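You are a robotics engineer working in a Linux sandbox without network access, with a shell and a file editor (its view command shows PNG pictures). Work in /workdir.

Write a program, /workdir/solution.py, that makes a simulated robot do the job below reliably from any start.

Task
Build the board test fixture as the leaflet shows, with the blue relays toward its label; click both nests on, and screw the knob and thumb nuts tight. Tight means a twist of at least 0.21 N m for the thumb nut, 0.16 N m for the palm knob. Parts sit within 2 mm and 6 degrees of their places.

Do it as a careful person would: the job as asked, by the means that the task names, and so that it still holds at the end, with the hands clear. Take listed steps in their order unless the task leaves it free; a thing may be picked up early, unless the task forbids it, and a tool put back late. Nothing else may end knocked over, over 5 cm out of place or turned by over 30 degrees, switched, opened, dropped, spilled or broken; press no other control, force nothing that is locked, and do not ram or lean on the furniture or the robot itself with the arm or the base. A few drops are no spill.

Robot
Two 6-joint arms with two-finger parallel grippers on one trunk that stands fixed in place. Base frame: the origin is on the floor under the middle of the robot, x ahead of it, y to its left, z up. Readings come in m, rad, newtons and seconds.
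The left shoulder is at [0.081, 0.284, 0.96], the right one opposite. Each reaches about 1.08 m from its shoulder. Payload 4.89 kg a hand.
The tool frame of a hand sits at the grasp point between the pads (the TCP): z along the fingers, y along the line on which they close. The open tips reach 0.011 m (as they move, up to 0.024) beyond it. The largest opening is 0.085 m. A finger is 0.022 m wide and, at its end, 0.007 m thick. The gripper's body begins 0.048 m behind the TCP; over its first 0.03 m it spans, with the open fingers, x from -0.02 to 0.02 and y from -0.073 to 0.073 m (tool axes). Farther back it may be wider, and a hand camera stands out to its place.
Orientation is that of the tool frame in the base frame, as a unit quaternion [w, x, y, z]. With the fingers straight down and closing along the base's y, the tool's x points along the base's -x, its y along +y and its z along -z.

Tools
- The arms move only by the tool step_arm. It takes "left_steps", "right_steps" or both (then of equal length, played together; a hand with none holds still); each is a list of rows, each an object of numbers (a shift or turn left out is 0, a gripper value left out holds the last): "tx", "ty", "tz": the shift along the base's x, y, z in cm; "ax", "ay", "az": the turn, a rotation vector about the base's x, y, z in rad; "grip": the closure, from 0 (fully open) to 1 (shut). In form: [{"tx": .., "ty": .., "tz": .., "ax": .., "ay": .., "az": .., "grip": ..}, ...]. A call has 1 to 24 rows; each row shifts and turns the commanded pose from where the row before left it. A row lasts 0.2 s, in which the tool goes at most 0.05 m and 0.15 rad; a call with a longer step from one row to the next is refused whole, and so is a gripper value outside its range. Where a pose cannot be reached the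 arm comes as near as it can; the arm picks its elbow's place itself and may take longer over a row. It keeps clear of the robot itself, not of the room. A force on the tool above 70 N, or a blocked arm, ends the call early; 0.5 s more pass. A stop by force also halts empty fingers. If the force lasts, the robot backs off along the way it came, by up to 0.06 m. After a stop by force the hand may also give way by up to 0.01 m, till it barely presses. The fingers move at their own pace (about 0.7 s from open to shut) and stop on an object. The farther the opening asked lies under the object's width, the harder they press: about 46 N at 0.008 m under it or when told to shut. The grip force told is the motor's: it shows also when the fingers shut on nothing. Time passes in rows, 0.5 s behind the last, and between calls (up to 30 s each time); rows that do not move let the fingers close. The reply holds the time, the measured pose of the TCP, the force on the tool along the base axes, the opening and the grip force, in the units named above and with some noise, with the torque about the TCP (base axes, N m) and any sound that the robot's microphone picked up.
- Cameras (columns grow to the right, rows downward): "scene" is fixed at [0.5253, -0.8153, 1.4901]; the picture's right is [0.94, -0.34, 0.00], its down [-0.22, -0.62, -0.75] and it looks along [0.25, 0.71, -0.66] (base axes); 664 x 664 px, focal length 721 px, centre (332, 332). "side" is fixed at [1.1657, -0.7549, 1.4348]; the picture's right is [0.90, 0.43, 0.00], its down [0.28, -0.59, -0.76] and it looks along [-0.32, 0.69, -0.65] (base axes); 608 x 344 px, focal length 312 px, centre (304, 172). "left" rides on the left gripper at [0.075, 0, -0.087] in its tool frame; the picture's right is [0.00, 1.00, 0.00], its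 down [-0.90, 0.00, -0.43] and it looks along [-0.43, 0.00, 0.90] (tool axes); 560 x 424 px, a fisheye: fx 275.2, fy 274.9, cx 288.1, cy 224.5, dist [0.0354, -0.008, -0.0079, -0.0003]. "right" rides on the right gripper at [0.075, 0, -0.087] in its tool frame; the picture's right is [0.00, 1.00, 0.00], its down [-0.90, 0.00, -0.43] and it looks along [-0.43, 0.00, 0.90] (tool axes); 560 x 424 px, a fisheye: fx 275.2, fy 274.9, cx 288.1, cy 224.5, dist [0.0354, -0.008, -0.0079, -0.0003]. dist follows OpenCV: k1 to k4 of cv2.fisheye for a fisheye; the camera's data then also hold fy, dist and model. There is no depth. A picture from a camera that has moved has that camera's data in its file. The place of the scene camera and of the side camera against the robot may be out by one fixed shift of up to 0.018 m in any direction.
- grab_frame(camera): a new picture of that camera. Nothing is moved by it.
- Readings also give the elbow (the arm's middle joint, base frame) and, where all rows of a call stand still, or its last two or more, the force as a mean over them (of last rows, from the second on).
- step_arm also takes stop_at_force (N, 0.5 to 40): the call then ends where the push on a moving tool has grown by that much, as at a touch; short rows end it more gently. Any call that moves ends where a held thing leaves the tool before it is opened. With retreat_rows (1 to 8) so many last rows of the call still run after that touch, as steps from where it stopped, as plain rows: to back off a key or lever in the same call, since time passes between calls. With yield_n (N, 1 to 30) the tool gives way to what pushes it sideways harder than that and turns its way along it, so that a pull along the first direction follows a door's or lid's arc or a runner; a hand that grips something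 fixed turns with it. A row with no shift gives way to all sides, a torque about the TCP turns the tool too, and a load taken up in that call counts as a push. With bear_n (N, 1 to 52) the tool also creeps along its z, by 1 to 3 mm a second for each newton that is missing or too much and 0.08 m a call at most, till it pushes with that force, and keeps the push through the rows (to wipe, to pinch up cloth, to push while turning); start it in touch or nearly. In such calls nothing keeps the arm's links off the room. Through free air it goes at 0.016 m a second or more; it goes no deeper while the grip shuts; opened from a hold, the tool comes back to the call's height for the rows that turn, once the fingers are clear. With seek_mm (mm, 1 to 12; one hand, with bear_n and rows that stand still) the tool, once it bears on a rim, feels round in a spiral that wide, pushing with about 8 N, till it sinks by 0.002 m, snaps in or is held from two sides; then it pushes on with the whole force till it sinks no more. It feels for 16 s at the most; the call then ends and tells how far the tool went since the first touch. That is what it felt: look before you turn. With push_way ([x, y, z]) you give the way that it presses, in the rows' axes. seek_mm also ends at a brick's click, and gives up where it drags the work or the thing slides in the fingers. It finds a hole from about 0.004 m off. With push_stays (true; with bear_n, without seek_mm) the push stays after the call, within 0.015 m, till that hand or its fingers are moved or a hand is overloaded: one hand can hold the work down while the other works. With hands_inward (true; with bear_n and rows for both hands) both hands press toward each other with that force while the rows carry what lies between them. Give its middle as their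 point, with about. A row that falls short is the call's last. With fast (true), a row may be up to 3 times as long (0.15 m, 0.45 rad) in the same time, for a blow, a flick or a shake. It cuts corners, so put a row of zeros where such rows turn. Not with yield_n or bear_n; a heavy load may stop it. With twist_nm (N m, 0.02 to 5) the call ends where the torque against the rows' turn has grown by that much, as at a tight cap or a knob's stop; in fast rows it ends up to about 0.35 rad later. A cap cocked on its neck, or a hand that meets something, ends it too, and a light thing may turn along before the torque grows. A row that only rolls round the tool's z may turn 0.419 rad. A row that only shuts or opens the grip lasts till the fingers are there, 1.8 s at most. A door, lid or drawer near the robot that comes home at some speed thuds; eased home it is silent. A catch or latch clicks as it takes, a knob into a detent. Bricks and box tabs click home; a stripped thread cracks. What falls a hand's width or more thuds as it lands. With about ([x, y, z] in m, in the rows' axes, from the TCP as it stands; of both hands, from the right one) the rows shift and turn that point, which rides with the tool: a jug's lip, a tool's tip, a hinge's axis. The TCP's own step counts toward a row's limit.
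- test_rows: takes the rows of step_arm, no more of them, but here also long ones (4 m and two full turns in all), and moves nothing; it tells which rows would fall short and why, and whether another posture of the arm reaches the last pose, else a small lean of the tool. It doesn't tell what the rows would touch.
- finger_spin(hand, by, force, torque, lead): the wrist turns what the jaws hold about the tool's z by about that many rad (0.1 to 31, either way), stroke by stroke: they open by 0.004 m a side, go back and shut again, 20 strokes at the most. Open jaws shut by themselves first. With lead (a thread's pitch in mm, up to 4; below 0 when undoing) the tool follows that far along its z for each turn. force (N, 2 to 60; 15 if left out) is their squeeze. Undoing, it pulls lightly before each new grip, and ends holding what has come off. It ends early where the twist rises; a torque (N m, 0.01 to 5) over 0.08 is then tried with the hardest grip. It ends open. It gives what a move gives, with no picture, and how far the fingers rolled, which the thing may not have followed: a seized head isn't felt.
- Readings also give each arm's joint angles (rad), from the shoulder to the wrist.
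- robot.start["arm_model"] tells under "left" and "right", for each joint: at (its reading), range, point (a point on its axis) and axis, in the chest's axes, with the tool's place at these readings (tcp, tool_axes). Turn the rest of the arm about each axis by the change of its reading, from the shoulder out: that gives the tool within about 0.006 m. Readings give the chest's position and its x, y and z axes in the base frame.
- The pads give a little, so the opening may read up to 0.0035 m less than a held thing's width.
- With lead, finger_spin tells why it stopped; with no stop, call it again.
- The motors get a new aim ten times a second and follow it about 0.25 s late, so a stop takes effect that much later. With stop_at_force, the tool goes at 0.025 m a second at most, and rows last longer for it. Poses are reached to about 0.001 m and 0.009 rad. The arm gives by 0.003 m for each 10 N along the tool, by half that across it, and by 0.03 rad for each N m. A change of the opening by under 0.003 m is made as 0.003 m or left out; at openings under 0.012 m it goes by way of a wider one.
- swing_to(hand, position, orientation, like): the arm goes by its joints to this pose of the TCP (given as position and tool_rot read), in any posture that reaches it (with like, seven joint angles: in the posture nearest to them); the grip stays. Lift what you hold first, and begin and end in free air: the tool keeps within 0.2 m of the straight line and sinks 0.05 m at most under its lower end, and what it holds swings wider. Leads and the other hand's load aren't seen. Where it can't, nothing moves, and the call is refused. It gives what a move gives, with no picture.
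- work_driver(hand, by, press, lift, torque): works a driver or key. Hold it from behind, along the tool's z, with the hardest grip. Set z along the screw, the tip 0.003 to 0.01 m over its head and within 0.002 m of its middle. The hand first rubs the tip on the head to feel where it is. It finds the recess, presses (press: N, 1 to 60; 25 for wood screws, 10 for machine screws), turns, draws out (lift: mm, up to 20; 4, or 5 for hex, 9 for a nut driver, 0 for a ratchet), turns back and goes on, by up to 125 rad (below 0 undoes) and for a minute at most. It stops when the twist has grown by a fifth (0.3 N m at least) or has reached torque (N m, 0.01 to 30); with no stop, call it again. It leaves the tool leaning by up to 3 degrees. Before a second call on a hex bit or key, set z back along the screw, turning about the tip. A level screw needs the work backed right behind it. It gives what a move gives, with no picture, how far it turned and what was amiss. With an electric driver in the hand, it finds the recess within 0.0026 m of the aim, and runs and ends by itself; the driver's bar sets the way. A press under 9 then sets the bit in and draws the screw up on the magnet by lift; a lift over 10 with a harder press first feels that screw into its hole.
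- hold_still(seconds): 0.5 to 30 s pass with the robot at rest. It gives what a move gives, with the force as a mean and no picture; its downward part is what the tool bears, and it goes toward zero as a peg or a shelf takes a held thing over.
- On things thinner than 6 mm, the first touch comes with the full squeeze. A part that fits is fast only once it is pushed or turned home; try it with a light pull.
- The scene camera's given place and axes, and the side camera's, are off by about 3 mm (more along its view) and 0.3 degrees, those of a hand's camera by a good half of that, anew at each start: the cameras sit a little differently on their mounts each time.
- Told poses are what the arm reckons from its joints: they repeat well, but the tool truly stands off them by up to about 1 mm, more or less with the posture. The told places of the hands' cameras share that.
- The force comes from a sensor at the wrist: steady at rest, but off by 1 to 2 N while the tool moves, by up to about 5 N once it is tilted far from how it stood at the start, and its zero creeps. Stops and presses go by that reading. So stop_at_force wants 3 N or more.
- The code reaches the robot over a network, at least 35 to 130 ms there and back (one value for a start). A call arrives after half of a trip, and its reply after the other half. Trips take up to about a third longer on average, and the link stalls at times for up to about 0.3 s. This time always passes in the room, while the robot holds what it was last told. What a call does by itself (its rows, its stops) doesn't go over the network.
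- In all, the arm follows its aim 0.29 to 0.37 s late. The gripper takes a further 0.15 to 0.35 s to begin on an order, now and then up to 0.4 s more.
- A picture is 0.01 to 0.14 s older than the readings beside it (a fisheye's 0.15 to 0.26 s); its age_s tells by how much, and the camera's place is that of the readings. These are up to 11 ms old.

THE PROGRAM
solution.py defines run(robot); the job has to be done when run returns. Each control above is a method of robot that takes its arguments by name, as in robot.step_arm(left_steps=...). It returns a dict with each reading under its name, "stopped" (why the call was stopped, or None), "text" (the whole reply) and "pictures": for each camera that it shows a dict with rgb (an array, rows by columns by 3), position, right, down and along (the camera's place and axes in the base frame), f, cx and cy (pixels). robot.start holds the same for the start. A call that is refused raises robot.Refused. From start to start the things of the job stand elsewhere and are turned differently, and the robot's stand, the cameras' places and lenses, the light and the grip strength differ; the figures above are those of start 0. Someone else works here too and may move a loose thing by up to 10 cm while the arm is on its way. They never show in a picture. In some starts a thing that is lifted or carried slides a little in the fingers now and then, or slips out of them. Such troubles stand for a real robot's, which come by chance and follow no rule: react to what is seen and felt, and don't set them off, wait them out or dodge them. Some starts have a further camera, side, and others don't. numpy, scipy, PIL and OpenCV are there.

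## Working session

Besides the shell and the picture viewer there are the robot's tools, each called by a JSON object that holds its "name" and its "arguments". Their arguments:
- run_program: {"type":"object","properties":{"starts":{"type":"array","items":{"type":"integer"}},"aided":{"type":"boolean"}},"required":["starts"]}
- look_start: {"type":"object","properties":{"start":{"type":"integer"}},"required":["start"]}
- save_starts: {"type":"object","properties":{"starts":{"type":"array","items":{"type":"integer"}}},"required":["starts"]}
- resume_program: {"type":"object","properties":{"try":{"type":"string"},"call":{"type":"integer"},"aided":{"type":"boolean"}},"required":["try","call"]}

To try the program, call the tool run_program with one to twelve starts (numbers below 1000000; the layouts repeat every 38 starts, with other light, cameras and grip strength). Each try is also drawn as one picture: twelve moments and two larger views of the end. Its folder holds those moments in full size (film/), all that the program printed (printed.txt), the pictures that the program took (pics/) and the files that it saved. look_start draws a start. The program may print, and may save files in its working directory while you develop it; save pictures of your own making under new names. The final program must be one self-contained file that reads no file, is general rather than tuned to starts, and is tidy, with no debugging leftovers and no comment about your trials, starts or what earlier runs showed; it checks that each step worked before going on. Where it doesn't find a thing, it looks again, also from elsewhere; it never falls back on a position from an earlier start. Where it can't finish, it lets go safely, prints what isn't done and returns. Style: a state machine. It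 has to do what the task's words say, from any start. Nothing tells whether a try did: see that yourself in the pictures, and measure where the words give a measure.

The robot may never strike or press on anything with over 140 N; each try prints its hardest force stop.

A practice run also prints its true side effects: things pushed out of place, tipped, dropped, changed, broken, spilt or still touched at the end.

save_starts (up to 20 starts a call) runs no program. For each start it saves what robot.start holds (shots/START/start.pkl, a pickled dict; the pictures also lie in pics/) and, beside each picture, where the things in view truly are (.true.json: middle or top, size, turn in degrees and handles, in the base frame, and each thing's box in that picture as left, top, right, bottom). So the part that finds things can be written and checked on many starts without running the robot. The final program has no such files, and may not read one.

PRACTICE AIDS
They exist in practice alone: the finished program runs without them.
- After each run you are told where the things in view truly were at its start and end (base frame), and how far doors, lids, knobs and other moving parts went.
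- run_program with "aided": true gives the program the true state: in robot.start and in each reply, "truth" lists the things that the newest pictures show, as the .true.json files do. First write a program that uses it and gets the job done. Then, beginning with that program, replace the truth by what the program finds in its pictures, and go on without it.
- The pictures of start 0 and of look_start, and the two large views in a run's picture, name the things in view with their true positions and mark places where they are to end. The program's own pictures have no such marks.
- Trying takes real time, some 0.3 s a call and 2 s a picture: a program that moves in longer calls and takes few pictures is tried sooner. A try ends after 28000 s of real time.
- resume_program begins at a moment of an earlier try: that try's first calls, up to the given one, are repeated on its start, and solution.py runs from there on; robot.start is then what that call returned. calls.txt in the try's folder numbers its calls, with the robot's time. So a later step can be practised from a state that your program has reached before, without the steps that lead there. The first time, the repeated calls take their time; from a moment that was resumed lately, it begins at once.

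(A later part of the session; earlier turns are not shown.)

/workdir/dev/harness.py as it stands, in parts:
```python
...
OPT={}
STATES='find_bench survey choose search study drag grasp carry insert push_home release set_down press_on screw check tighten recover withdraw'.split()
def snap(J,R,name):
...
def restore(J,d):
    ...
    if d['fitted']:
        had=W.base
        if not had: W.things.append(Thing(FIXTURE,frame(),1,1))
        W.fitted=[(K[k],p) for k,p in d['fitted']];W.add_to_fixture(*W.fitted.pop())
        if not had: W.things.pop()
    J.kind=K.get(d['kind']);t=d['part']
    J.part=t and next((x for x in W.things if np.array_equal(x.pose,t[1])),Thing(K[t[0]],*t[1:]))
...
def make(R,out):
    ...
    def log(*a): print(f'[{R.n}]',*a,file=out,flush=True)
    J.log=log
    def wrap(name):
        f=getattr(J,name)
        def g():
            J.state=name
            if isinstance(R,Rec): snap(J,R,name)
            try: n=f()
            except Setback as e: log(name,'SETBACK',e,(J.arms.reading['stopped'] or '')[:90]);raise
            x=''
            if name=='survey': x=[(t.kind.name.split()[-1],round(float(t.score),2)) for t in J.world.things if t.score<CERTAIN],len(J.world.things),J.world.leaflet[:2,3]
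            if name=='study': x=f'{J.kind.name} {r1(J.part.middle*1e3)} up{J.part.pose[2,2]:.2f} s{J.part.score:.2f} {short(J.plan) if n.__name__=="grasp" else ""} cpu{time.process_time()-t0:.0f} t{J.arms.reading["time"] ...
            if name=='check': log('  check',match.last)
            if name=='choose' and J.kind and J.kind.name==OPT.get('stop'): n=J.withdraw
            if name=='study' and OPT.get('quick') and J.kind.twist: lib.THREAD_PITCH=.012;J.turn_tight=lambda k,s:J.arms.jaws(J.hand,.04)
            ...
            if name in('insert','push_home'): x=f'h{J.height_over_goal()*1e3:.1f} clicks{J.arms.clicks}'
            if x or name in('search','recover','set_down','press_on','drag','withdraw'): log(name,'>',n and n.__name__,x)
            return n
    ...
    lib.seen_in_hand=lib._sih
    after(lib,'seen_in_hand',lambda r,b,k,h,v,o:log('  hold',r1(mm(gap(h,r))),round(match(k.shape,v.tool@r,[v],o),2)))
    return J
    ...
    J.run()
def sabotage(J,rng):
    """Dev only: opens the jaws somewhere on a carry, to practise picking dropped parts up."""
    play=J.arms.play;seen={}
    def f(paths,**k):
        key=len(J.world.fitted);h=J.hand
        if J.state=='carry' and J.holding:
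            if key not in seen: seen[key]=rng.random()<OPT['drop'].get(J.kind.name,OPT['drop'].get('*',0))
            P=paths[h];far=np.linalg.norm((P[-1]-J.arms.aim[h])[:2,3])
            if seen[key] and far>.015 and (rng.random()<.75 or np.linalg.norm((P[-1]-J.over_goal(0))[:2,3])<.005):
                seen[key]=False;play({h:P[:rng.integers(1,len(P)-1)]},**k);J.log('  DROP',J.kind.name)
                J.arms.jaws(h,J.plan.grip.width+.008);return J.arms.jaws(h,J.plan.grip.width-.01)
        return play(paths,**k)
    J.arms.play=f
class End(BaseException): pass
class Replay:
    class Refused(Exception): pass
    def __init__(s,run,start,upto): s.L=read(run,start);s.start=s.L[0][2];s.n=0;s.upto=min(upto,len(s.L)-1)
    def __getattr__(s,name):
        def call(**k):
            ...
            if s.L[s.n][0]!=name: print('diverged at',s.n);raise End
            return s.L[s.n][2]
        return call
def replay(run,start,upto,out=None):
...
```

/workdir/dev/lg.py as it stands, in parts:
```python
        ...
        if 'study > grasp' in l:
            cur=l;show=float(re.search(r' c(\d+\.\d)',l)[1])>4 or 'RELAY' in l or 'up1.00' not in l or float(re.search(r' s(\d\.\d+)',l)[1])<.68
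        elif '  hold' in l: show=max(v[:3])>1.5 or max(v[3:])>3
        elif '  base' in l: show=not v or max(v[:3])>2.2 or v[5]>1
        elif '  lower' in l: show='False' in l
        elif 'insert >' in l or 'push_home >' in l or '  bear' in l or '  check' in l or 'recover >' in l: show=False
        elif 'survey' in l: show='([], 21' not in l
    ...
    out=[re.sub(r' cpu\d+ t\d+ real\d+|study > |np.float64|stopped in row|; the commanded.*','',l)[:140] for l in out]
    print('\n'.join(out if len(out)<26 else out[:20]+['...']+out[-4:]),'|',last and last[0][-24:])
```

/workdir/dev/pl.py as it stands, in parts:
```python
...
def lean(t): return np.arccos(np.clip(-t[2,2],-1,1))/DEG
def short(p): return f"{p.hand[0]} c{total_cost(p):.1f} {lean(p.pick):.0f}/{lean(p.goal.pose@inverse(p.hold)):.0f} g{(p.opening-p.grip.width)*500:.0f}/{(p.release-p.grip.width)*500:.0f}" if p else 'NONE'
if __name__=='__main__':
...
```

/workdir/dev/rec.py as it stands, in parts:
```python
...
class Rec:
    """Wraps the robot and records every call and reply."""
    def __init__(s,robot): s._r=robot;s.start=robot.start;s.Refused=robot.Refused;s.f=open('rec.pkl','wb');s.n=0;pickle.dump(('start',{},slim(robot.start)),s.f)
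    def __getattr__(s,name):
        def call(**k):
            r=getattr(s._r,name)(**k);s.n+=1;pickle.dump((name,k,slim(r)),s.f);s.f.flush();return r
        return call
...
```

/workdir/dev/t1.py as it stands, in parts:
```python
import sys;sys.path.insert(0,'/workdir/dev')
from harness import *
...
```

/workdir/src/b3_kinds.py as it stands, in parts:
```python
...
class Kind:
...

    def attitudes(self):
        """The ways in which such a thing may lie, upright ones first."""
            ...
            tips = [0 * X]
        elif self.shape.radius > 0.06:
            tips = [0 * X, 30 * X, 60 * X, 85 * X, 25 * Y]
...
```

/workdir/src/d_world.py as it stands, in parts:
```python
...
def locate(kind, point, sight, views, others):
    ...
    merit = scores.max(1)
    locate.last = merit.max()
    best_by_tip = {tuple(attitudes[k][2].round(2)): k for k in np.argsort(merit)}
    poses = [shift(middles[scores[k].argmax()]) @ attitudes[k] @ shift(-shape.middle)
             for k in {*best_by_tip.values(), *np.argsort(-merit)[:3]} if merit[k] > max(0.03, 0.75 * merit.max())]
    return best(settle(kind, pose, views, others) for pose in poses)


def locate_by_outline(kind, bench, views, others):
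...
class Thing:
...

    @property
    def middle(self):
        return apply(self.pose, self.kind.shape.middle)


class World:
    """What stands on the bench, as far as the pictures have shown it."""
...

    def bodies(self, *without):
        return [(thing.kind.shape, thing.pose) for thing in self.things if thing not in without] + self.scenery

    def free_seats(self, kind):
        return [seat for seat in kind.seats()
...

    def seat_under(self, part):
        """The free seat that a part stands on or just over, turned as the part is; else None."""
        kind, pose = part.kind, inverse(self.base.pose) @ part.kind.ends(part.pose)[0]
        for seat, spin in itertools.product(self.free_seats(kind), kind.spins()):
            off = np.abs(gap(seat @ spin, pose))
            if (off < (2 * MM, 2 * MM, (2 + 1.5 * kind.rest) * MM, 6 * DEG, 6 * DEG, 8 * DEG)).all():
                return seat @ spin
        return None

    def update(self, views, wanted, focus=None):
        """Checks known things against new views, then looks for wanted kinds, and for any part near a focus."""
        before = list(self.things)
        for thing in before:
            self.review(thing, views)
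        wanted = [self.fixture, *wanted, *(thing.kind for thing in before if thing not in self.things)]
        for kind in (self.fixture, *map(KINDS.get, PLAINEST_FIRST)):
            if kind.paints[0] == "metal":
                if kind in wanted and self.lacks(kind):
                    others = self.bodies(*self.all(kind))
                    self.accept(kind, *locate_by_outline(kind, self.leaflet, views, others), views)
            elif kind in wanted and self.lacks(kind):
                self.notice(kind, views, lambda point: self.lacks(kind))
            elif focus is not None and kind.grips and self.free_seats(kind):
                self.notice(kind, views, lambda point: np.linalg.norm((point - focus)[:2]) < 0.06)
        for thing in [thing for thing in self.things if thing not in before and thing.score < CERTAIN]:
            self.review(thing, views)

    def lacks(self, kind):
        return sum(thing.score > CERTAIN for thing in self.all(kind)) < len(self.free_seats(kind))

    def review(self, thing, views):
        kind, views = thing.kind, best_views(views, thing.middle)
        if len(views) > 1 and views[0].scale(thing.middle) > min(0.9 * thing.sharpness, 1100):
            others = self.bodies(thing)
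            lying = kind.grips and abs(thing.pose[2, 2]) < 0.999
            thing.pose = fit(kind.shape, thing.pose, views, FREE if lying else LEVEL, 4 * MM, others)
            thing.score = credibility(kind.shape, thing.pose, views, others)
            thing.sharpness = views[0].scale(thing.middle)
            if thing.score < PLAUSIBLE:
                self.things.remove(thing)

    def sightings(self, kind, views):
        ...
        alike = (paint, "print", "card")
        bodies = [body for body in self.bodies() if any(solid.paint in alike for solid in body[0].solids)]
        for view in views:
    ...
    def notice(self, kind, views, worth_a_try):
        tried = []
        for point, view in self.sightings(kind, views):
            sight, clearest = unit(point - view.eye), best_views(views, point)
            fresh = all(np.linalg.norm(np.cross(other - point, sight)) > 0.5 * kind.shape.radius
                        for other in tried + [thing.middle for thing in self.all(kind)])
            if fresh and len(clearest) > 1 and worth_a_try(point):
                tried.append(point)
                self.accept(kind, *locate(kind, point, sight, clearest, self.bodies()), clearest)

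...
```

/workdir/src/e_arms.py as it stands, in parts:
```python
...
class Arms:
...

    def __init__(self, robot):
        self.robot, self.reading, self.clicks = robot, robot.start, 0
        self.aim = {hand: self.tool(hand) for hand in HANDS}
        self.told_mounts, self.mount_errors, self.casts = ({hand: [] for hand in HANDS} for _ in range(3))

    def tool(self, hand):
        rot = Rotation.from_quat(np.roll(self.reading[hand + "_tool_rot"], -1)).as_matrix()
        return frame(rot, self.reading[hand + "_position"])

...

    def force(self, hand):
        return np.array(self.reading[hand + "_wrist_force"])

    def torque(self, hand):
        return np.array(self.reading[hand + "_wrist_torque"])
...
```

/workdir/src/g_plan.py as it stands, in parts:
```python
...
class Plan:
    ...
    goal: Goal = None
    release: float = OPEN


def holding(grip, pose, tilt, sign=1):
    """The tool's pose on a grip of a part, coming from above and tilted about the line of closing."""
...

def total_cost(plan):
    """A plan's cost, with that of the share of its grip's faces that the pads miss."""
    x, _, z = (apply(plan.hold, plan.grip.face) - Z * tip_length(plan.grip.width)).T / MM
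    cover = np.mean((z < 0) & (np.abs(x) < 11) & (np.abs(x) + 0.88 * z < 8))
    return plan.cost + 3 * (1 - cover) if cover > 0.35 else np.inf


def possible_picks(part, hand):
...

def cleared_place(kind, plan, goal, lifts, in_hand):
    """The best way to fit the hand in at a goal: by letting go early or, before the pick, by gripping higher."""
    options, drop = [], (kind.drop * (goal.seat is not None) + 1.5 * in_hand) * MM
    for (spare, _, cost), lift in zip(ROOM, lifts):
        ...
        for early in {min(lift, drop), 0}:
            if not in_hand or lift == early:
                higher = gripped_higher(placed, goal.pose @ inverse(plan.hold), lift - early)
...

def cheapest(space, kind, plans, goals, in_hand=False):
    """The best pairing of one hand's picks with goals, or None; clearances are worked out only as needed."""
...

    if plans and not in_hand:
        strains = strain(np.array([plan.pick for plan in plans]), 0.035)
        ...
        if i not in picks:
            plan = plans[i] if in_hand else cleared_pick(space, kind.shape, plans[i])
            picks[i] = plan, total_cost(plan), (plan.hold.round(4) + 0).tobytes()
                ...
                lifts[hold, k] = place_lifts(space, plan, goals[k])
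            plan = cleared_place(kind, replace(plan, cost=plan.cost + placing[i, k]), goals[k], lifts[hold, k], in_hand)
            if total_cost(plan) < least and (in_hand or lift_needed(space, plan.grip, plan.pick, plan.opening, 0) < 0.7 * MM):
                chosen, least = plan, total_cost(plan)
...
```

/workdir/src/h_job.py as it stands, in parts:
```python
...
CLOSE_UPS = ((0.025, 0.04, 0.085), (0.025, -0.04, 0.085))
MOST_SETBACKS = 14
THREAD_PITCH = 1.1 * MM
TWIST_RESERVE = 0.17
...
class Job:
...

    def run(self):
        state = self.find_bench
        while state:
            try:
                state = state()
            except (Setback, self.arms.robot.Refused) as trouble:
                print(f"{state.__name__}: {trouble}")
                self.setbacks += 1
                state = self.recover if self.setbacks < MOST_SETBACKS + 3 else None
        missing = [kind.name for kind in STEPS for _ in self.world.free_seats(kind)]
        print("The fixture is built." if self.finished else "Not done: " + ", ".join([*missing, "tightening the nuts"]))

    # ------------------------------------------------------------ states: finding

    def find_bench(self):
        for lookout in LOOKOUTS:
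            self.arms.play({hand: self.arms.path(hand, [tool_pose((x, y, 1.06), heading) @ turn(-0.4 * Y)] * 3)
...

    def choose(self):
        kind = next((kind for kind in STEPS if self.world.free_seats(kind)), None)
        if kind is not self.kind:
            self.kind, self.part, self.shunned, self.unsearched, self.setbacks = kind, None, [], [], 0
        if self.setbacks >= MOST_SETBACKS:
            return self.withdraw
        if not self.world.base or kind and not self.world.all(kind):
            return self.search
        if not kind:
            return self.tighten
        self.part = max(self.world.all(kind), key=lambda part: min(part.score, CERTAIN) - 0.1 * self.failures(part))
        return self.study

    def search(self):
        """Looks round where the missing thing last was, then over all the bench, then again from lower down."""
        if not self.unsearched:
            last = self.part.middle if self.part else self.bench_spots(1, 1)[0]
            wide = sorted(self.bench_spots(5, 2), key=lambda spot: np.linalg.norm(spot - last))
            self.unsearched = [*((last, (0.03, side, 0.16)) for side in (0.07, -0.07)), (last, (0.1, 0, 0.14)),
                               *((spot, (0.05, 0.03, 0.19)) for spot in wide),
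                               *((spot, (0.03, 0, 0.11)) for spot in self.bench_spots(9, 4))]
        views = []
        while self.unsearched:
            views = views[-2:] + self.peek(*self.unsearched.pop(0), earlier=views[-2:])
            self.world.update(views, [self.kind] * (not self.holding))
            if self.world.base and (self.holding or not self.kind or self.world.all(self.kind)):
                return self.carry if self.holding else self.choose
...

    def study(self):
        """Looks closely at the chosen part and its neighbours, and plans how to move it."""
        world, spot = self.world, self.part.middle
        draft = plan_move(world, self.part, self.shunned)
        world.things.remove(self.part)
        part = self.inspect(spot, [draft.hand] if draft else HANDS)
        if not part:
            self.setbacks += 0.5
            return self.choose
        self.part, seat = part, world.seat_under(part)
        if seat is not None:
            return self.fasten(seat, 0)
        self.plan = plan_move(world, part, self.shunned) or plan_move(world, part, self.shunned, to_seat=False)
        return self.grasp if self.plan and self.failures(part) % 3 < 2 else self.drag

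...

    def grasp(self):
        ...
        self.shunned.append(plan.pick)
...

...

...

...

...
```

```bash
cd /workdir && cp -r src src_021 && cat > dev/e1.py <<'E'
import sys;sys.path.insert(0,'/workdir/dev')
from ed import *
# ---- planner: held plans
sub('''    release: float = OPEN

''','''    release: float = OPEN
    taken: bool = False

''')
fn('total_cost','''
def total_cost(plan):
    """A plan's cost and, until the part is taken, that of the share of its grip's faces that the pads miss."""
    x, _, z = (apply(plan.hold, plan.grip.face) - Z * tip_length(plan.grip.width)).T / MM
    cover = 1 if plan.taken else np.mean((z < -0.9) & (np.abs(x) < 10) & (np.abs(x) + 0.88 * z < 6.5))
    return plan.cost + 3 * (1 - cover) if cover > 0.33 else np.inf
''')
sub('def cleared_place(kind, plan, goal, lifts, in_hand):','def cleared_place(kind, plan, goal, lifts):')
sub('(kind.drop * (goal.seat is not None) + 1.5 * in_hand) * MM','((15 * plan.taken if goal.seat is None else kind.drop) + 1.5 * plan.taken) * MM')
sub('if not in_hand or lift == early:','if not plan.taken or lift == early:')
sub('def cheapest(space, kind, plans, goals, in_hand=False):','def cheapest(space, kind, plans, goals):')
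sub('if plans and not in_hand:','if plans and not plans[0].taken:')
sub('plans[i] if in_hand else','plans[i] if plans[i].taken else')
sub('goals[k], lifts[hold, k], in_hand)','goals[k], lifts[hold, k])')
sub('(in_hand or lift_needed(space, plan.grip, plan.pick, plan.opening, 0) < 0.7 * MM)','(plan.taken or lift_needed(space, plan.grip, plan.pick, plan.opening, 0) < 0.7 * MM)')
sub('[replace(self.plan, cost=0)], goals, in_hand=True)','[replace(self.plan, cost=0, taken=True)], goals)')
# ---- kinds
sub('''    def attitudes(self):''','''    def seated(self, seat, pose):
        """Whether a pose is on a seat, or as near to it as such a part stands before it is driven home."""
        spin = 8 if self.symmetry != ROUND else 181
        return (np.abs(gap(seat, pose)) < np.r_[np.array([2, 2, 2 + 1.5 * self.rest]) * MM, np.array([6, 6, spin]) * DEG]).all()

    @property
    def long(self):
        return bool(self.grips) and self.shape.radius > 0.06

    def attitudes(self):''')
sub('elif self.shape.radius > 0.06:','elif self.long:')
# ---- world
sub('''    return best(settle(kind, pose, views, others) for pose in poses)

''','''    score, pose = best(settle(kind, pose, views, others) for pose in poses)
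    slides = np.arange(-3, 4) * 0.012 if kind.long and 0 < score < 0.72 else ()
    return best([(score, pose), *(settle(kind, pose @ shift(X * slide), views, others) for slide in slides)])

''')
sub('    locate.last = merit.max()\n','')
fn('World.add_to_fixture','''
    def assemble(self, fitted):
        """Notes which parts, each with its seat, the fixture now has."""
        base, self.fitted = self.base, fitted
        shape = joined([(BASE, frame()), *((kind.shape, seat) for kind, seat in fitted)])
        self.fixture = Kind("base", shape, ("slate", "white", "orange"), 1)
        if base:
            base.kind = self.fixture

    def forget(self, thing):
        self.things = [other for other in self.things if other is not thing]

    def on_fixture(self, part):
        points = apply(inverse(self.base.pose) @ part.pose, cloud(part.kind.shape))
        return (np.abs(points[:, :2]) < (0.098, 0.053)).all(1).any()

    def sits(self, kind, seat, views, least):
        """Whether views show a fitted part in its seat, rather than missing, raised or askew."""
        shape, base = kind.shape, self.base.pose
        others = [(BASE, base), *((done.shape, base @ place) for done, place in self.fitted if place is not seat),
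                  *self.bodies(self.base)]
        snug, loose = leeway((0.5, 0.5, 0.7 + kind.rest), (1, 1, 4)), leeway((3, 3, 4), (6, 6, 8))
        score = match(shape, fit(shape, base @ seat, views, snug, 3 * MM, others), views, others)
        rivals = (fit(shape, raised(base @ seat, height * MM), views, loose, 4 * MM, others) for height in (0, 6, 12))
        return score > least and all(kind.seated(base @ seat, pose) or match(shape, pose, views, others) < score + 0.1
                                     for pose in rivals)
''')
fn('World.seat_under','''
    def seat_under(self, part):
        """The free seat that a part stands on or just over, turned as the part is; else None."""
        kind, pose = part.kind, inverse(self.base.pose) @ part.kind.ends(part.pose)[0]
        seats = [seat @ spin for seat in self.free_seats(kind) for spin in kind.spins() if kind.seated(seat @ spin, pose)]
        return min(seats, key=lambda seat: abs(gap(seat, pose)[5]), default=None)
''')
fn('World.update','''
    def update(self, views, wanted, focus=None):
        """Checks known things against new views, then looks for wanted kinds, and for any part near a focus."""
        before = list(self.things)
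        for thing in before:
            self.review(thing, views)
        wanted = [self.fixture, *wanted, *(thing.kind for thing in before if thing not in self.things)]
        for kind in (self.fixture, *map(KINDS.get, PLAINEST_FIRST)):
            metal = kind.paints[0] == "metal"
            if kind in wanted and self.lacks(kind):
                if metal:
                    others = self.bodies(*self.all(kind))
                    self.accept(kind, *locate_by_outline(kind, self.leaflet, views, others), views)
                else:
                    self.notice(kind, views, lambda point: self.lacks(kind))
                self.try_seats(kind, views)
            elif focus is not None and kind.grips and not metal and self.free_seats(kind):
                self.notice(kind, views, lambda point: np.linalg.norm((point - focus)[:2]) < 0.06)
        for thing in [thing for thing in self.things if thing not in before and thing.score < CERTAIN]:
            self.review(thing, views)

    def try_seats(self, kind, views):
        """Looks whether a missing part of the step in hand has fallen into a seat."""
        if self.base and kind is self.due:
            for place in (raised(self.base.pose @ seat, kind.rest * MM) for seat in self.free_seats(kind)):
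                clearest = best_views(views, apply(place, kind.shape.middle))
                if len(clearest) > 1 and self.lacks(kind):
                    self.accept(kind, *settle(kind, place, clearest, self.bodies()), clearest)
''')
sub('''    def bodies(self, *without):''','''    @property
    def due(self):
        """The kind of part that goes on next."""
        return next((kind for kind in STEPS if self.free_seats(kind)), None)

    def bodies(self, *without):''')
sub('''            if thing.score < PLAUSIBLE:
                self.things.remove(thing)''','''            if thing.score < PLAUSIBLE * (0.7 if kind is self.fixture else 1):
                self.forget(thing)''')
sub('''        tried = []
        for point, view in self.sightings(kind, views):''','''        tried = [thing.middle for thing in self.all(kind) if thing.score > CERTAIN]
        for point, view in self.sightings(kind, views):''')
sub('''            fresh = all(np.linalg.norm(np.cross(other - point, sight)) > 0.5 * kind.shape.radius
                        for other in tried + [thing.middle for thing in self.all(kind)])
            if fresh and len(clearest) > 1 and worth_a_try(point):
                tried.append(point)
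                self.accept(kind, *locate(kind, point, sight, clearest, self.bodies()), clearest)''','''            fresh = all(np.linalg.norm(np.cross(other - point, sight)) > 0.5 * kind.shape.radius for other in tried)
            if fresh and len(clearest) > 1 and worth_a_try(point):
                self.accept(kind, *locate(kind, point, sight, clearest, self.sure_bodies(kind)), clearest)
                tried += [point, *(thing.middle for thing in self.all(kind) if thing.score > CERTAIN)]''')
sub('''    def free_seats(self, kind):''','''    def sure_bodies(self, kind):
        """All bodies but the doubtful finds of a kind."""
        return self.bodies(*(thing for thing in self.all(kind) if thing.score <= CERTAIN))

    def free_seats(self, kind):''')
sub('bodies = [body for body in self.bodies() if any(','bodies = [body for body in self.sure_bodies(kind) if any(')
sub('''                    others = self.bodies(*self.all(kind))
                    self.accept(kind, *locate_by_outline(kind, self.leaflet, views, others), views)''','''                    self.accept(kind, *locate_by_outline(kind, self.leaflet, views, self.sure_bodies(kind)), views)''')
sub('settle(kind, place, clearest, self.bodies()), clearest)','settle(kind, place, clearest, self.sure_bodies(kind)), clearest)')
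# ---- job
sub('''MOST_SETBACKS = 14
''','''ROUND_ABOUT = ((0.03, 0.07, 0.15), (0.03, -0.07, 0.15), (0.1, 0, 0.13), (-0.01, 0, 0.12))
MOST_SETBACKS, MOST_SETBACKS_IN_ALL = 16, 90
''')
fn('Job.__init__','''
    def __init__(self, robot):
        self.arms, self.world = Arms(robot), World()
        self.hand = self.kind = self.part = self.plan = self.seat = self.last_seen = None
        self.holding = self.shaken = self.lost = self.finished = False
        self.views, self.shunned, self.unsearched = [], [], []
        self.free_thread = self.setbacks = self.setbacks_in_all = 0
''')
fn('Job.run','''
    def run(self):
        state = self.find_bench
        while state:
            try:
                state = state()
            except Exception as trouble:
                print(f"{state.__name__}: {trouble}")
                self.setbacks, self.setbacks_in_all = self.setbacks + 1, self.setbacks_in_all + 1
                state = self.recover if self.patience() > -4 else None
        missing = [kind.name for kind in STEPS for _ in self.world.free_seats(kind)]
        print("The fixture is built." if self.finished else "Not done: " + ", ".join([*missing, "tightening the nuts"]))

    def patience(self):
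        return min(MOST_SETBACKS - self.setbacks, MOST_SETBACKS_IN_ALL - self.setbacks_in_all)
''')
fn('Job.choose','''
    def choose(self):
        """Picks the next part, first of all one that has fallen on the fixture."""
        world, kind = self.world, self.world.due
        if kind is not self.kind:
            self.kind, self.shunned, self.unsearched, self.setbacks = kind, [], [], 0
        if self.patience() <= 0:
            return self.withdraw
        if self.lost:
            return self.follow
        if not world.base or kind and not world.all(kind):
            return self.search
        if not kind:
            return self.tighten
        self.part = max(world.all(kind), key=lambda part: (min(part.score, CERTAIN) + 0.1 * world.on_fixture(part)
                                                           - 0.06 * self.failures(part)))
        return self.audit if self.shaken and not world.on_fixture(self.part) else self.study

    def follow(self):
        """Looks round the place where a part went missing."""
        self.lost = False
        self.scan([(self.last_seen, offset) for offset in ROUND_ABOUT], lambda: not self.world.lacks(self.kind))
        return self.choose
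''')
fn('Job.search','''
    def search(self):
        """Looks over all the bench, outward from where a part last went missing, and then again from lower down."""
        world = self.world
        if not self.unsearched:
            start = self.bench_spots(1, 1)[0] if self.last_seen is None else self.last_seen
            for spots, offset in ((self.bench_spots(5, 2), (0.05, 0.03, 0.19)), (self.bench_spots(9, 4), (0.03, 0, 0.11))):
                self.unsearched += [(spot, offset) for spot in sorted(spots, key=lambda spot: np.linalg.norm(spot - start))]
        if self.scan(self.unsearched, lambda: world.base and (self.holding or not self.kind or world.all(self.kind))):
            return self.carry if self.holding else self.choose
        self.setbacks += MOST_SETBACKS // 3
        raise Setback("nothing found")
''')
fn('Job.study','''
    def study(self):
        """Looks closely at the chosen part and its neighbours, and plans how to move it."""
        world, kind, spot = self.world, self.kind, self.part.middle
        draft = plan_move(world, self.part, self.shunned)
        world.forget(self.part)
        world.update(self.close_ups(spot, [draft.hand] if draft else HANDS), [kind], spot)
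        part = min(world.all(kind), key=lambda part: np.linalg.norm(part.middle - spot), default=None)
        if not world.base or not part or np.linalg.norm(part.middle - spot) > 0.025:
            self.setbacks += 0.5
            self.last_seen, self.lost = spot, self.part.score > CERTAIN and world.lacks(kind)
            return self.choose
        self.part, seat = part, world.seat_under(part)
        if seat is not None and part.score > CERTAIN:
            return self.fasten(seat, (inverse(world.base.pose @ seat) @ part.pose)[2, 3])
        by_way_of_bench = self.shaken and kind.long
        self.shaken = world.on_fixture(part)
        self.plan = (not by_way_of_bench and plan_move(world, part, self.shunned)
                     or plan_move(world, part, self.shunned, to_seat=False))
        return self.grasp if self.plan and self.failures(part) % 3 < 2 else self.drag
''')
sub('''            raise Setback(f"the {part.kind.name} has moved")''','''            self.last_seen = part.middle
            raise Setback(f"the {part.kind.name} has moved")''')
sub('''        self.expect_at(pick, 2.5 * MM)
        arms.jaws(plan.hand, plan.grip.width - 10 * MM)''','''        self.expect_at(pick, 3.5 * MM)
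        arms.jaws(plan.hand, plan.grip.width - 10 * MM)''')
sub('''        self.world.things.remove(part)
        self.holding = True''','''        self.world.forget(part)
        self.holding = True''')
sub('''            self.holding = False
            raise Setback(f"the {part.kind.name} is stuck")''','''            self.holding = False
            self.world.things.append(part)
            raise Setback(f"the {part.kind.name} is stuck")''')
fn('Job.insert','''
    def insert(self):
        """Lowers the part onto its seat, and feels for the seat if it stops too high."""
        kind, rest = self.kind, self.kind.rest * MM
        highest = max(rest, min(place_lifts(Space(self.world), self.plan, self.plan.goal))) + 2.2 * MM
        self.go(self.over_goal((kind.lead_in + 2) * MM))
        for _ in range(3):
            if not self.lower(self.height_over_goal() - rest, 5 if kind.twist else 8):
                raise Setback(f"the {kind.name} met no seat")
            if self.height_over_goal() < highest:
                return self.push_home if kind.clicks else self.release
            self.arms.bear(self.hand, 12, seek_mm=3.5)
            self.expect_held()
            if kind.drop > 5:
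                highest = max(highest, (kind.lead_in - 8) * MM)
        raise Setback(f"the {kind.name} does not go in")
''')
fn('Job.check','''
    def check(self):
        """Looks whether the part sits in its place."""
        self.world.forget(self.part)
        self.world.assemble([*self.world.fitted, (self.kind, self.seat)])
        self.confirm(self.kind, self.seat, [self.look()])
        return self.choose

    def audit(self):
        """Looks whether a mishap has knocked anything out of its seat, as long as no plate holds it there."""
        world = self.world
        if world.fitted and not any(kind.long for kind, _ in world.fitted):
            views = self.close_ups(world.base.middle, HANDS, ROUND_ABOUT[:3])
            if not self.track_base(views, 7 * MM):
                return self.search
            for kind, seat in world.fitted:
                self.confirm(kind, seat, views)
        self.shaken = False
        return self.choose
''')
fn('Job.recover','''
    def recover(self):
        """Backs the hand off upward, and has a part that it still holds put down."""
        self.shaken = True
        if self.hand and not self.holding and self.arms.reading[self.hand + "_grasp_force"] > 5:
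            self.arms.jaws(self.hand, self.arms.width(self.hand) + 8 * MM)
        if self.hand:
            self.cross(self.hand, raised(self.arms.aim[self.hand], 0.02))
        return self.set_down if self.holding else self.choose
''')
sub('''            self.holding, self.unsearched = False, []
            self.part.pose = shift([*self.arms.tool(self.hand)[:2, 3], BENCH])
''','''            self.holding, self.lost, self.unsearched = False, True, []
            self.last_seen = np.r_[self.arms.tool(self.hand)[:2, 3], BENCH + 0.02]
''')
fn('Job.inspect','''
    def close_ups(self, spot, hands, offsets=CLOSE_UPS):
        self.views = []
        for offset in offsets:
            self.views += self.peek(spot, offset, hands, self.views)
        return self.views

    def scan(self, stations, found):
        """Works off a list of places to look at until what is missing is found, and tells whether it was."""
        views = []
        while stations:
            views = views[-2:] + self.peek(*stations.pop(0), earlier=views[-2:])
            self.world.update(views, [self.kind] * (not self.holding))
            if found():
                return True
        return False

    def confirm(self, kind, seat, views):
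        """Looks closer at a fitted part that views leave in doubt, and counts it as loose if it is not in its seat."""
        world, spot = self.world, apply(self.world.base.pose @ seat, kind.shape.middle)
        if not world.sits(kind, seat, views, 0.42):
            views = self.close_ups(spot, HANDS)
            if not self.track_base(views, 3 * MM) or not world.sits(kind, seat, views, 0.33):
                world.assemble([done for done in world.fitted if done[1] is not seat])
                self.last_seen, self.lost, self.unsearched = spot, True, []
                raise Setback(f"the {kind.name} is not in its place")
''')
sub('''            self.world.things.remove(base)''','''            self.world.forget(base)''')
# ---- screwing
sub('self.pinch(kind, 2.5 * MM)','self.pinch(kind, 3.3 * MM)')
sub('if self.arms.width(self.hand) < kind.grips[0].width - 4 * MM:','if self.arms.width(self.hand) < kind.grips[0].width - 4.5 * MM:')
sub('''        self.expect_at(poses[0], 2.5 * MM)

    def nearest''','''        if np.abs(gap(poses[0], self.arms.tool(self.hand))[:3]).max() > MM:
            self.go(poses[0])
        self.expect_at(poses[0], 2.5 * MM)

    def nearest''')
sub('''    def force(self, hand):
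        return np.array(self.reading[hand + "_wrist_force"])

''','')
E
python3 dev/e1.py; grep -n "add_to_fixture\|inspect\|things.remove" src/*.py dev/*.py | grep -v "^dev/e1"| cut -c1-110; cat dev/pl.py dev/sv.py | cut -c1-220; python3 - <<'E'
import re,glob,collections
H=collections.defaultdict(list)
for f in glob.glob('/workdir/runs/021_*/log.txt'):
    k=None
    for l in open(f):
        m=re.search(r'study > grasp (\D+) \[',l)
        if m: k=m[1]
        if '  hold' in l: H[k].append(float(l.split()[-1]))
import numpy as np
for k,v in H.items(): print(k,np.percentile(v,[0,10,50,90]).round(2),len(v))
E
```

```text
dev/harness.py:31:        W.fitted=[(K[k],p) for k,p in d['fitted']];W.add_to_fixture(*W.fitted.pop())
dev/harness.py:82:    after(J,'inspect',lambda r,b,*a:J.state=='check' and log('  RECHECK',r and (round(r.scor
dev/mc.py:17:        W.add_to_fixture(k,W.free_seats(k)[0])
dev/mc.py:33:        W.things.remove(part);res.append(r)
dev/mc.py:36:    W.add_to_fixture(k,W.free_seats(k)[0])
dev/meas1.py:7:import inspect
dev/meas1.py:8:def df(f): return {k:v.default for k,v in inspect.signature(f).parameters.items()}
dev/meas2.py:2:import inspect
dev/meas2.py:3:def df(f): return {k:v.default for k,v in inspect.signature(f).parameters.items()}
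dev/meas3.py:3:import inspect
dev/meas3.py:4:def df(f): return {k:v.default for k,v in inspect.signature(f).parameters.items()}
dev/pl.py:21:            W.things.remove(part);seat=p.goal.seat if p else W.free_seats(k)[0]
dev/pl.py:23:            W.add_to_fixture(k,seat)
from sv import *
import os
def world(run,s):
    f=f'/workdir/v/w{run}_{s}.pkl'
    if not os.path.exists(f):
        V,W=survey(run,s);pickle.dump((W.leaflet,[(b.solids[0].rings/MM) for b,p in W.scenery[1:]],[(t.kind.name,t.pose,t.score) for t in W.things]),open(f,'wb'))
    L,C,T=pickle.load(open(f,'rb'));W=World();W.leaflet=L;W.scenery=[(LEAFLET,L)]+[(Shape([Solid(r,'card')]),L) for r in C]
    K={k.name:k for k in KINDS.values()};W.things=[Thing(K[n],p,sc,900) for n,p,sc in T];return W
def lean(t): return np.arccos(np.clip(-t[2,2],-1,1))/DEG
def short(p): return f"{p.hand[0]} c{total_cost(p):.1f} {lean(p.pick):.0f}/{lean(p.goal.pose@inverse(p.hold)):.0f} g{(p.opening-p.grip.width)*500:.0f}/{(p.release-p.grip.width)*500:.0f}" if p else 'NONE'
if __name__=='__main__':
  for a in sys.argv[1:]:
    W=world(*map(int,a.split(':')));out=[];t0=time.time()
    for k in STEPS:
        for part in W.all(k):
            if not W.free_seats(k): break
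            p=plan_move(W,part,[]);o=short(p)
            if p is None:
                p=plan_move(W,part,[],False);o+=' RELAY '+short(p)
                if p: part.pose=p.goal.pose;p=plan_move(W,part,[]);o+=' > '+short(p)
            W.things.remove(part);seat=p.goal.seat if p else W.free_seats(k)[0]
            if k.twist: r=plan_stroke(W,k,seat);o+=f' stroke {r and (r[0][0],len(r[1]),round(lean(r[1][0])))}'
            W.add_to_fixture(k,seat)
            if not p or total_cost(p)>2.5 or 'NONE' in o or (k.twist and (not r or len(r[1])<35)): out.append(k.name.split()[-1]+' '+o)
    print(a,f'{time.time()-t0:.0f}s',' | '.join(out),flush=True)
from lib import *
NAMES={'fixture base':'base','brass pillar':'pillar','spring sleeve':'sleeve','board nest':'nest'}
def report(W,s,verbose=False):
    T=truth(s);used=set();out=[];sc=[]
    for t in T:
        n=NAMES.get(t['name'],t['name']);C=[x for x in W.things if x.kind.name==n]
        x=min(C,key=lambda x:np.linalg.norm(x.middle-t['centre']),default=None)
        if x is None or np.linalg.norm(x.middle-t['centre'])>.02: out.append(f"MISS {n} {t['centre']}");continue
        used.add(x);d=(x.middle-t['centre'])*1e3;tilt=np.arccos(abs(x.pose[2,2]) if x.kind.reversible else x.pose[2,2])/DEG
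        p=360/x.kind.symmetry;dy=0 if x.kind.symmetry==ROUND else (np.arctan2(x.pose[1,0],x.pose[0,0])/DEG-t['yaw']+p/2)%p-p/2
        sc.append(x.score)
        if verbose or np.abs(d).max()>3 or abs(tilt-t['tilt'])>8 or abs(dy)>6 or x.score<CERTAIN: out.append(f"{n} d{d.round(1)} tilt {tilt:.0f}/{t['tilt']} dyaw {dy:.0f} s{x.score:.2f}")
    for k in KINDS.values():
        if len(W.all(k))!=len(k.places): out.append(f"COUNT {k.name} {[(x.middle.round(3).tolist(),round(float(x.score),2)) for x in W.all(k) if x not in used]}")
    return f'median {np.median(sc):.2f} '+'; '.join(out)
def survey(run,s):
    V=views(run,s)[:14];W=World();W.leaflet=find_leaflet(V[:4] if run!=5 else V[2:6]+V[9:14]);W.leaflet=fit(LEAFLET,W.leaflet,V,LEVEL,8*MM)
    W.scenery=[(LEAFLET,W.leaflet),*find_cartons(V,W.leaflet)]
    W.update(V,KINDS.values());return V,W
if __name__=='__main__':
    for a in sys.argv[1:]:
        run,s=map(int,a.split(':'));t=time.time();V,W=survey(run,s)
        print(a,f'{time.time()-t:.0f}s',report(W,s),flush=True)
    save([overlay(v,W.bodies(),560,box=(0,0,560,424)) for v in V[5:14]],3)
relay board [0.44 0.46 0.79 0.85] 21
pillar [0.37 0.64 0.75 0.89] 65
probe plate [0.35 0.47 0.92 0.95] 16
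probe block [0.33 0.64 0.84 0.88] 35
nest [0.81 0.82 0.86 0.88] 16
sleeve [0.85 0.87 0.91 0.92] 17
press plate [0.84 0.86 0.9  0.91] 8
presser pin [0.04 0.08 0.26 0.38] 26
palm knob [0.85 0.87 0.89 0.93] 23
thumb nut [0.88 0.89 0.9  0.93] 8
```

```bash
cd /workdir && cat > dev/e2.py <<'E'
import sys;sys.path.insert(0,'/workdir/dev')
from ed import *
sub('''        return self.set_down if self.holding else self.choose
''','''        if not self.world.scenery:
            return self.find_bench
        return self.set_down if self.holding else self.choose
''')
s=open('dev/harness.py').read()
def r(a,b):
    global s
    assert a in s,a
    s=s.replace(a,b)
r("""        had=W.base
        if not had: W.things.append(Thing(FIXTURE,frame(),1,1))
        W.fitted=[(K[k],p) for k,p in d['fitted']];W.add_to_fixture(*W.fitted.pop())
        if not had: W.things.pop()
""","        W.assemble([(K[k],p) for k,p in d['fitted']])\n")
r("screw check tighten","screw check audit follow tighten")
r("""            except Setback as e: log(name,'SETBACK',e,(J.arms.reading['stopped'] or '')[:90]);raise
""","""            except Setback as e: log(name,'SETBACK',e,(J.arms.reading['stopped'] or '')[:90]);raise
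            except Exception as e: log(name,'CRASH',traceback.format_exc()[-700:]);raise
""")
r("""if n.__name__=="grasp" else ""} cpu""","""if n.__name__=="grasp" else ""} {vs(J.part.kind,J.part.pose)} cpu""")
r("            if name=='check': log('  check',match.last)\n","")
r("name in('search','recover','set_down','press_on','drag','withdraw'): log(name,'>',n and n.__name__,x)","name in('search','follow','audit','recover','set_down','press_on','drag','withdraw'): log(name,'>',n and n.__name__,x,[(r1(t.middle*1e3),round(float(t.score),2)) for t in J.world.all(J.kind) if t.sharpness<1100 or t.score<.65] if name in('search','follow') else '')")
a=s.index("    after(J,'inspect'");b=s.index("\n",a)
s=s[:a]+"""    def sat(r,b,k,seat,V,least):
        W=J.world;O=[(BASE,b),*((d.shape,b@p) for d,p in W.fitted if p is not seat)]
        log('  sits' if r and least>.4 else '  SITS',bool(r),k.name,len(V),round(match(k.shape,b@seat,V,O),2),'empty',[round(float(match(k.shape,b@p,V,W.bodies())),2) for p in W.free_seats(k)],vs(k,b@seat))
    after(J.world,'sits',sat)"""+s[b:]
r("    J.log=log\n","""    J.log=log
    def vs(k,pose):
        T=[t for t in getattr(R,'truth',[]) if t['name'].split()[-1]==k.name.split()[-1] and (k.name.split()[-1]!='plate' or t['name']==k.name)];m=apply(pose,k.shape.middle)
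        if not T: return ''
        t=min(T,key=lambda t:np.linalg.norm(m-t['centre']));d=(m-t['centre'])*1e3;tilt=np.arccos(np.clip(pose[2,2],-1,1))/DEG
        if k.reversible and abs(180-tilt-t['tilt'])<abs(tilt-t['tilt']): tilt=180-tilt
        return ('ERR' if np.abs(d).max()>2.5 or abs(tilt-t['tilt'])>4 else 'err')+f"({d[0]:.0f},{d[1]:.0f},{d[2]:.0f};{tilt:.0f}/{t['tilt']})"
""")
r("round(match(k.shape,v.tool@r,[v],o),2)))","round(match(k.shape,v.tool@r,[v],o),2),vs(k,v.tool@r)))")
a=s.index("def sabotage");b=s.index("class End")
s=s[:a]+'''def sabotage(J,rng):
    """Dev only: opens the jaws somewhere on a carry, to practise picking dropped parts up."""
    play=J.arms.play;seen={}
    def f(paths,**k):
        key=len(J.world.fitted);h=J.hand
        if J.state=='carry' and J.holding:
            if key not in seen: seen[key]=rng.random()<OPT['drop'].get(J.kind.name,OPT['drop'].get('*',0))
            P=paths[h];far=np.linalg.norm((P[-1]-J.arms.aim[h])[:2,3])
            if seen[key] and far>.015 and (rng.random()<.75 or np.linalg.norm((P[-1]-J.over_goal(0))[:2,3])<.005):
                seen[key]=False;cut=min(rng.integers(1,len(P)-1)+2,24);rows=[J.arms._row(h,p,1) for p in P[:cut]]
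                rows[max(len(rows)-3,0)]['grip']=max(0,1-(J.plan.grip.width+.012)/OPEN)
                J.arms.call('step_arm',**{h+'_steps':rows});J.log('  DROP',J.kind.name,r1(J.arms.tool(h)[:3,3]*1e3))
                return J.arms.jaws(h,J.plan.grip.width-.01)
        return play(paths,**k)
    J.arms.play=f
'''+s[b:]
r("            return s.L[s.n][2]\n","            s.truth=s.L[s.n][2].get('truth') or [];return s.L[s.n][2]\n")
open('dev/harness.py','w').write(s)
s=open('dev/rec.py').read()
r("s.n+=1;pickle.dump(","s.n+=1;s.truth=r.get('truth') or [];pickle.dump(")
r("s.n=0;pickle","s.n=0;s.truth=[];pickle")
open('dev/rec.py','w').write(s)
s=open('dev/lg.py').read()
r("elif '  hold' in l: show=max(v[:3])>1.5 or max(v[3:])>3","elif '  hold' in l: show=max(v[:3])>1.5 or max(v[3:])>3 or 'ERR' in l")
r("or 'RELAY' in l or","or 'RELAY' in l or 'ERR' in l or")
r("or '  check' in l or","or ('  sits' in l and 'ERR' not in l) or 'slipped' in l and 'DROP' in ''.join(out[-2:]) or 'HEARD thud' in l or")
r("len(out)<26 else out[:20]+['...']+out[-4:]","len(out)<N else out[:N-6]+['...']+out[-4:]")
r("for a in sys.argv[1:]:","import os;N=int(os.environ.get('N',30))\nfor a in sys.argv[1:]:")
open('dev/lg.py','w').write(s)
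for f in('dev/pl.py','dev/mc.py'):
    s=open(f).read();s=s.replace('W.add_to_fixture(k,W.free_seats(k)[0])','W.assemble([*W.fitted,(k,W.free_seats(k)[0])])').replace('W.add_to_fixture(k,seat)','W.assemble([*W.fitted,(k,seat)])');open(f,'w').write(s)
E
python3 dev/e2.py; ls v/*.pkl; for a in 5:1 5:2 5:14 5:23 5:35 16:63; do python3 dev/pl.py $a; done 2>&1 | cut -c1-420; python3 dev/sv.py 5:2 | cut -c1-300; grep -c "" src/*.py | tail -1; awk 'length>120{print FILENAME": "FNR}' src/*.py
```

```text
v/paints.pkl
v/s11.pkl
v/s8.pkl
v/s9.pkl
v/state.pkl
v/w16_45.pkl
v/w16_58.pkl
v/w16_59.pkl
v/w16_61.pkl
v/w16_63.pkl
v/w16_73.pkl
v/w5_1.pkl
v/w5_10.pkl
v/w5_14.pkl
v/w5_15.pkl
v/w5_17.pkl
v/w5_2.pkl
v/w5_23.pkl
v/w5_35.pkl
5:1 10s pillar l c8.9 52/39 g6/6
5:2 9s pillar l c6.8 30/33 g6/6
5:14 10s pillar l c7.1 45/31 g4/6
5:23 11s block r c2.8 10/10 g6/6 | block l c5.7 22/22 g6/6 | pin r c5.2 30/30 g6/6
5:35 9s pillar l c9.3 52/37 g6/6 | nest l c5.6 30/30 g6/6 | nut r c3.8 22/22 g6/6 stroke ('l', 14, 10)
16:63 10s plate r c4.3 6/5 g6/6 | block l c3.1 10/10 g6/6 | block r c8.1 8/0 g6/6 | pin r c5.4 30/30 g6/6 | knob r c3.2 22/22 g6/6 stroke ('r', 41, 0) | nut r c1.0 10/10 g6/6 stroke ('l', 21, 5)
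5:2 30s median 0.81 
src/h_job.py:506
src/a_geometry.py: 187
src/a_geometry.py: 197
src/b3_kinds.py: 53
src/d_world.py: 72
src/d_world.py: 135
src/d_world.py: 162
src/d_world.py: 241
src/d_world.py: 330
src/f_space.py: 77
src/f_space.py: 88
src/g_plan.py: 142
src/g_plan.py: 148
src/g_plan.py: 189
src/g_plan.py: 209
src/g_plan.py: 227
src/h_job.py: 95
src/h_job.py: 96
```

```bash
cd /workdir && python3 - <<'E'
import sys;sys.path.insert(0,'dev')
from ed import *
sub('((15 * plan.taken if goal.seat is None else kind.drop) + 1.5 * plan.taken) * MM','(15 * plan.taken if goal.seat is None else kind.drop + 1.5 * plan.taken) * MM')
E
cat > solution.py <<'E'
import os, sys
sys.path.insert(0, '/workdir/dev')
from harness import run, OPT
OPT['drop'] = {'presser pin': 0.8, 'palm knob': 0.6, 'thumb nut': 0.5}
OPT['quick'] = True
E
python3 dev/smoke.py 2>&1 | tail -3
```

```text
[2] recover > find_bench  

3 find_bench 0
```

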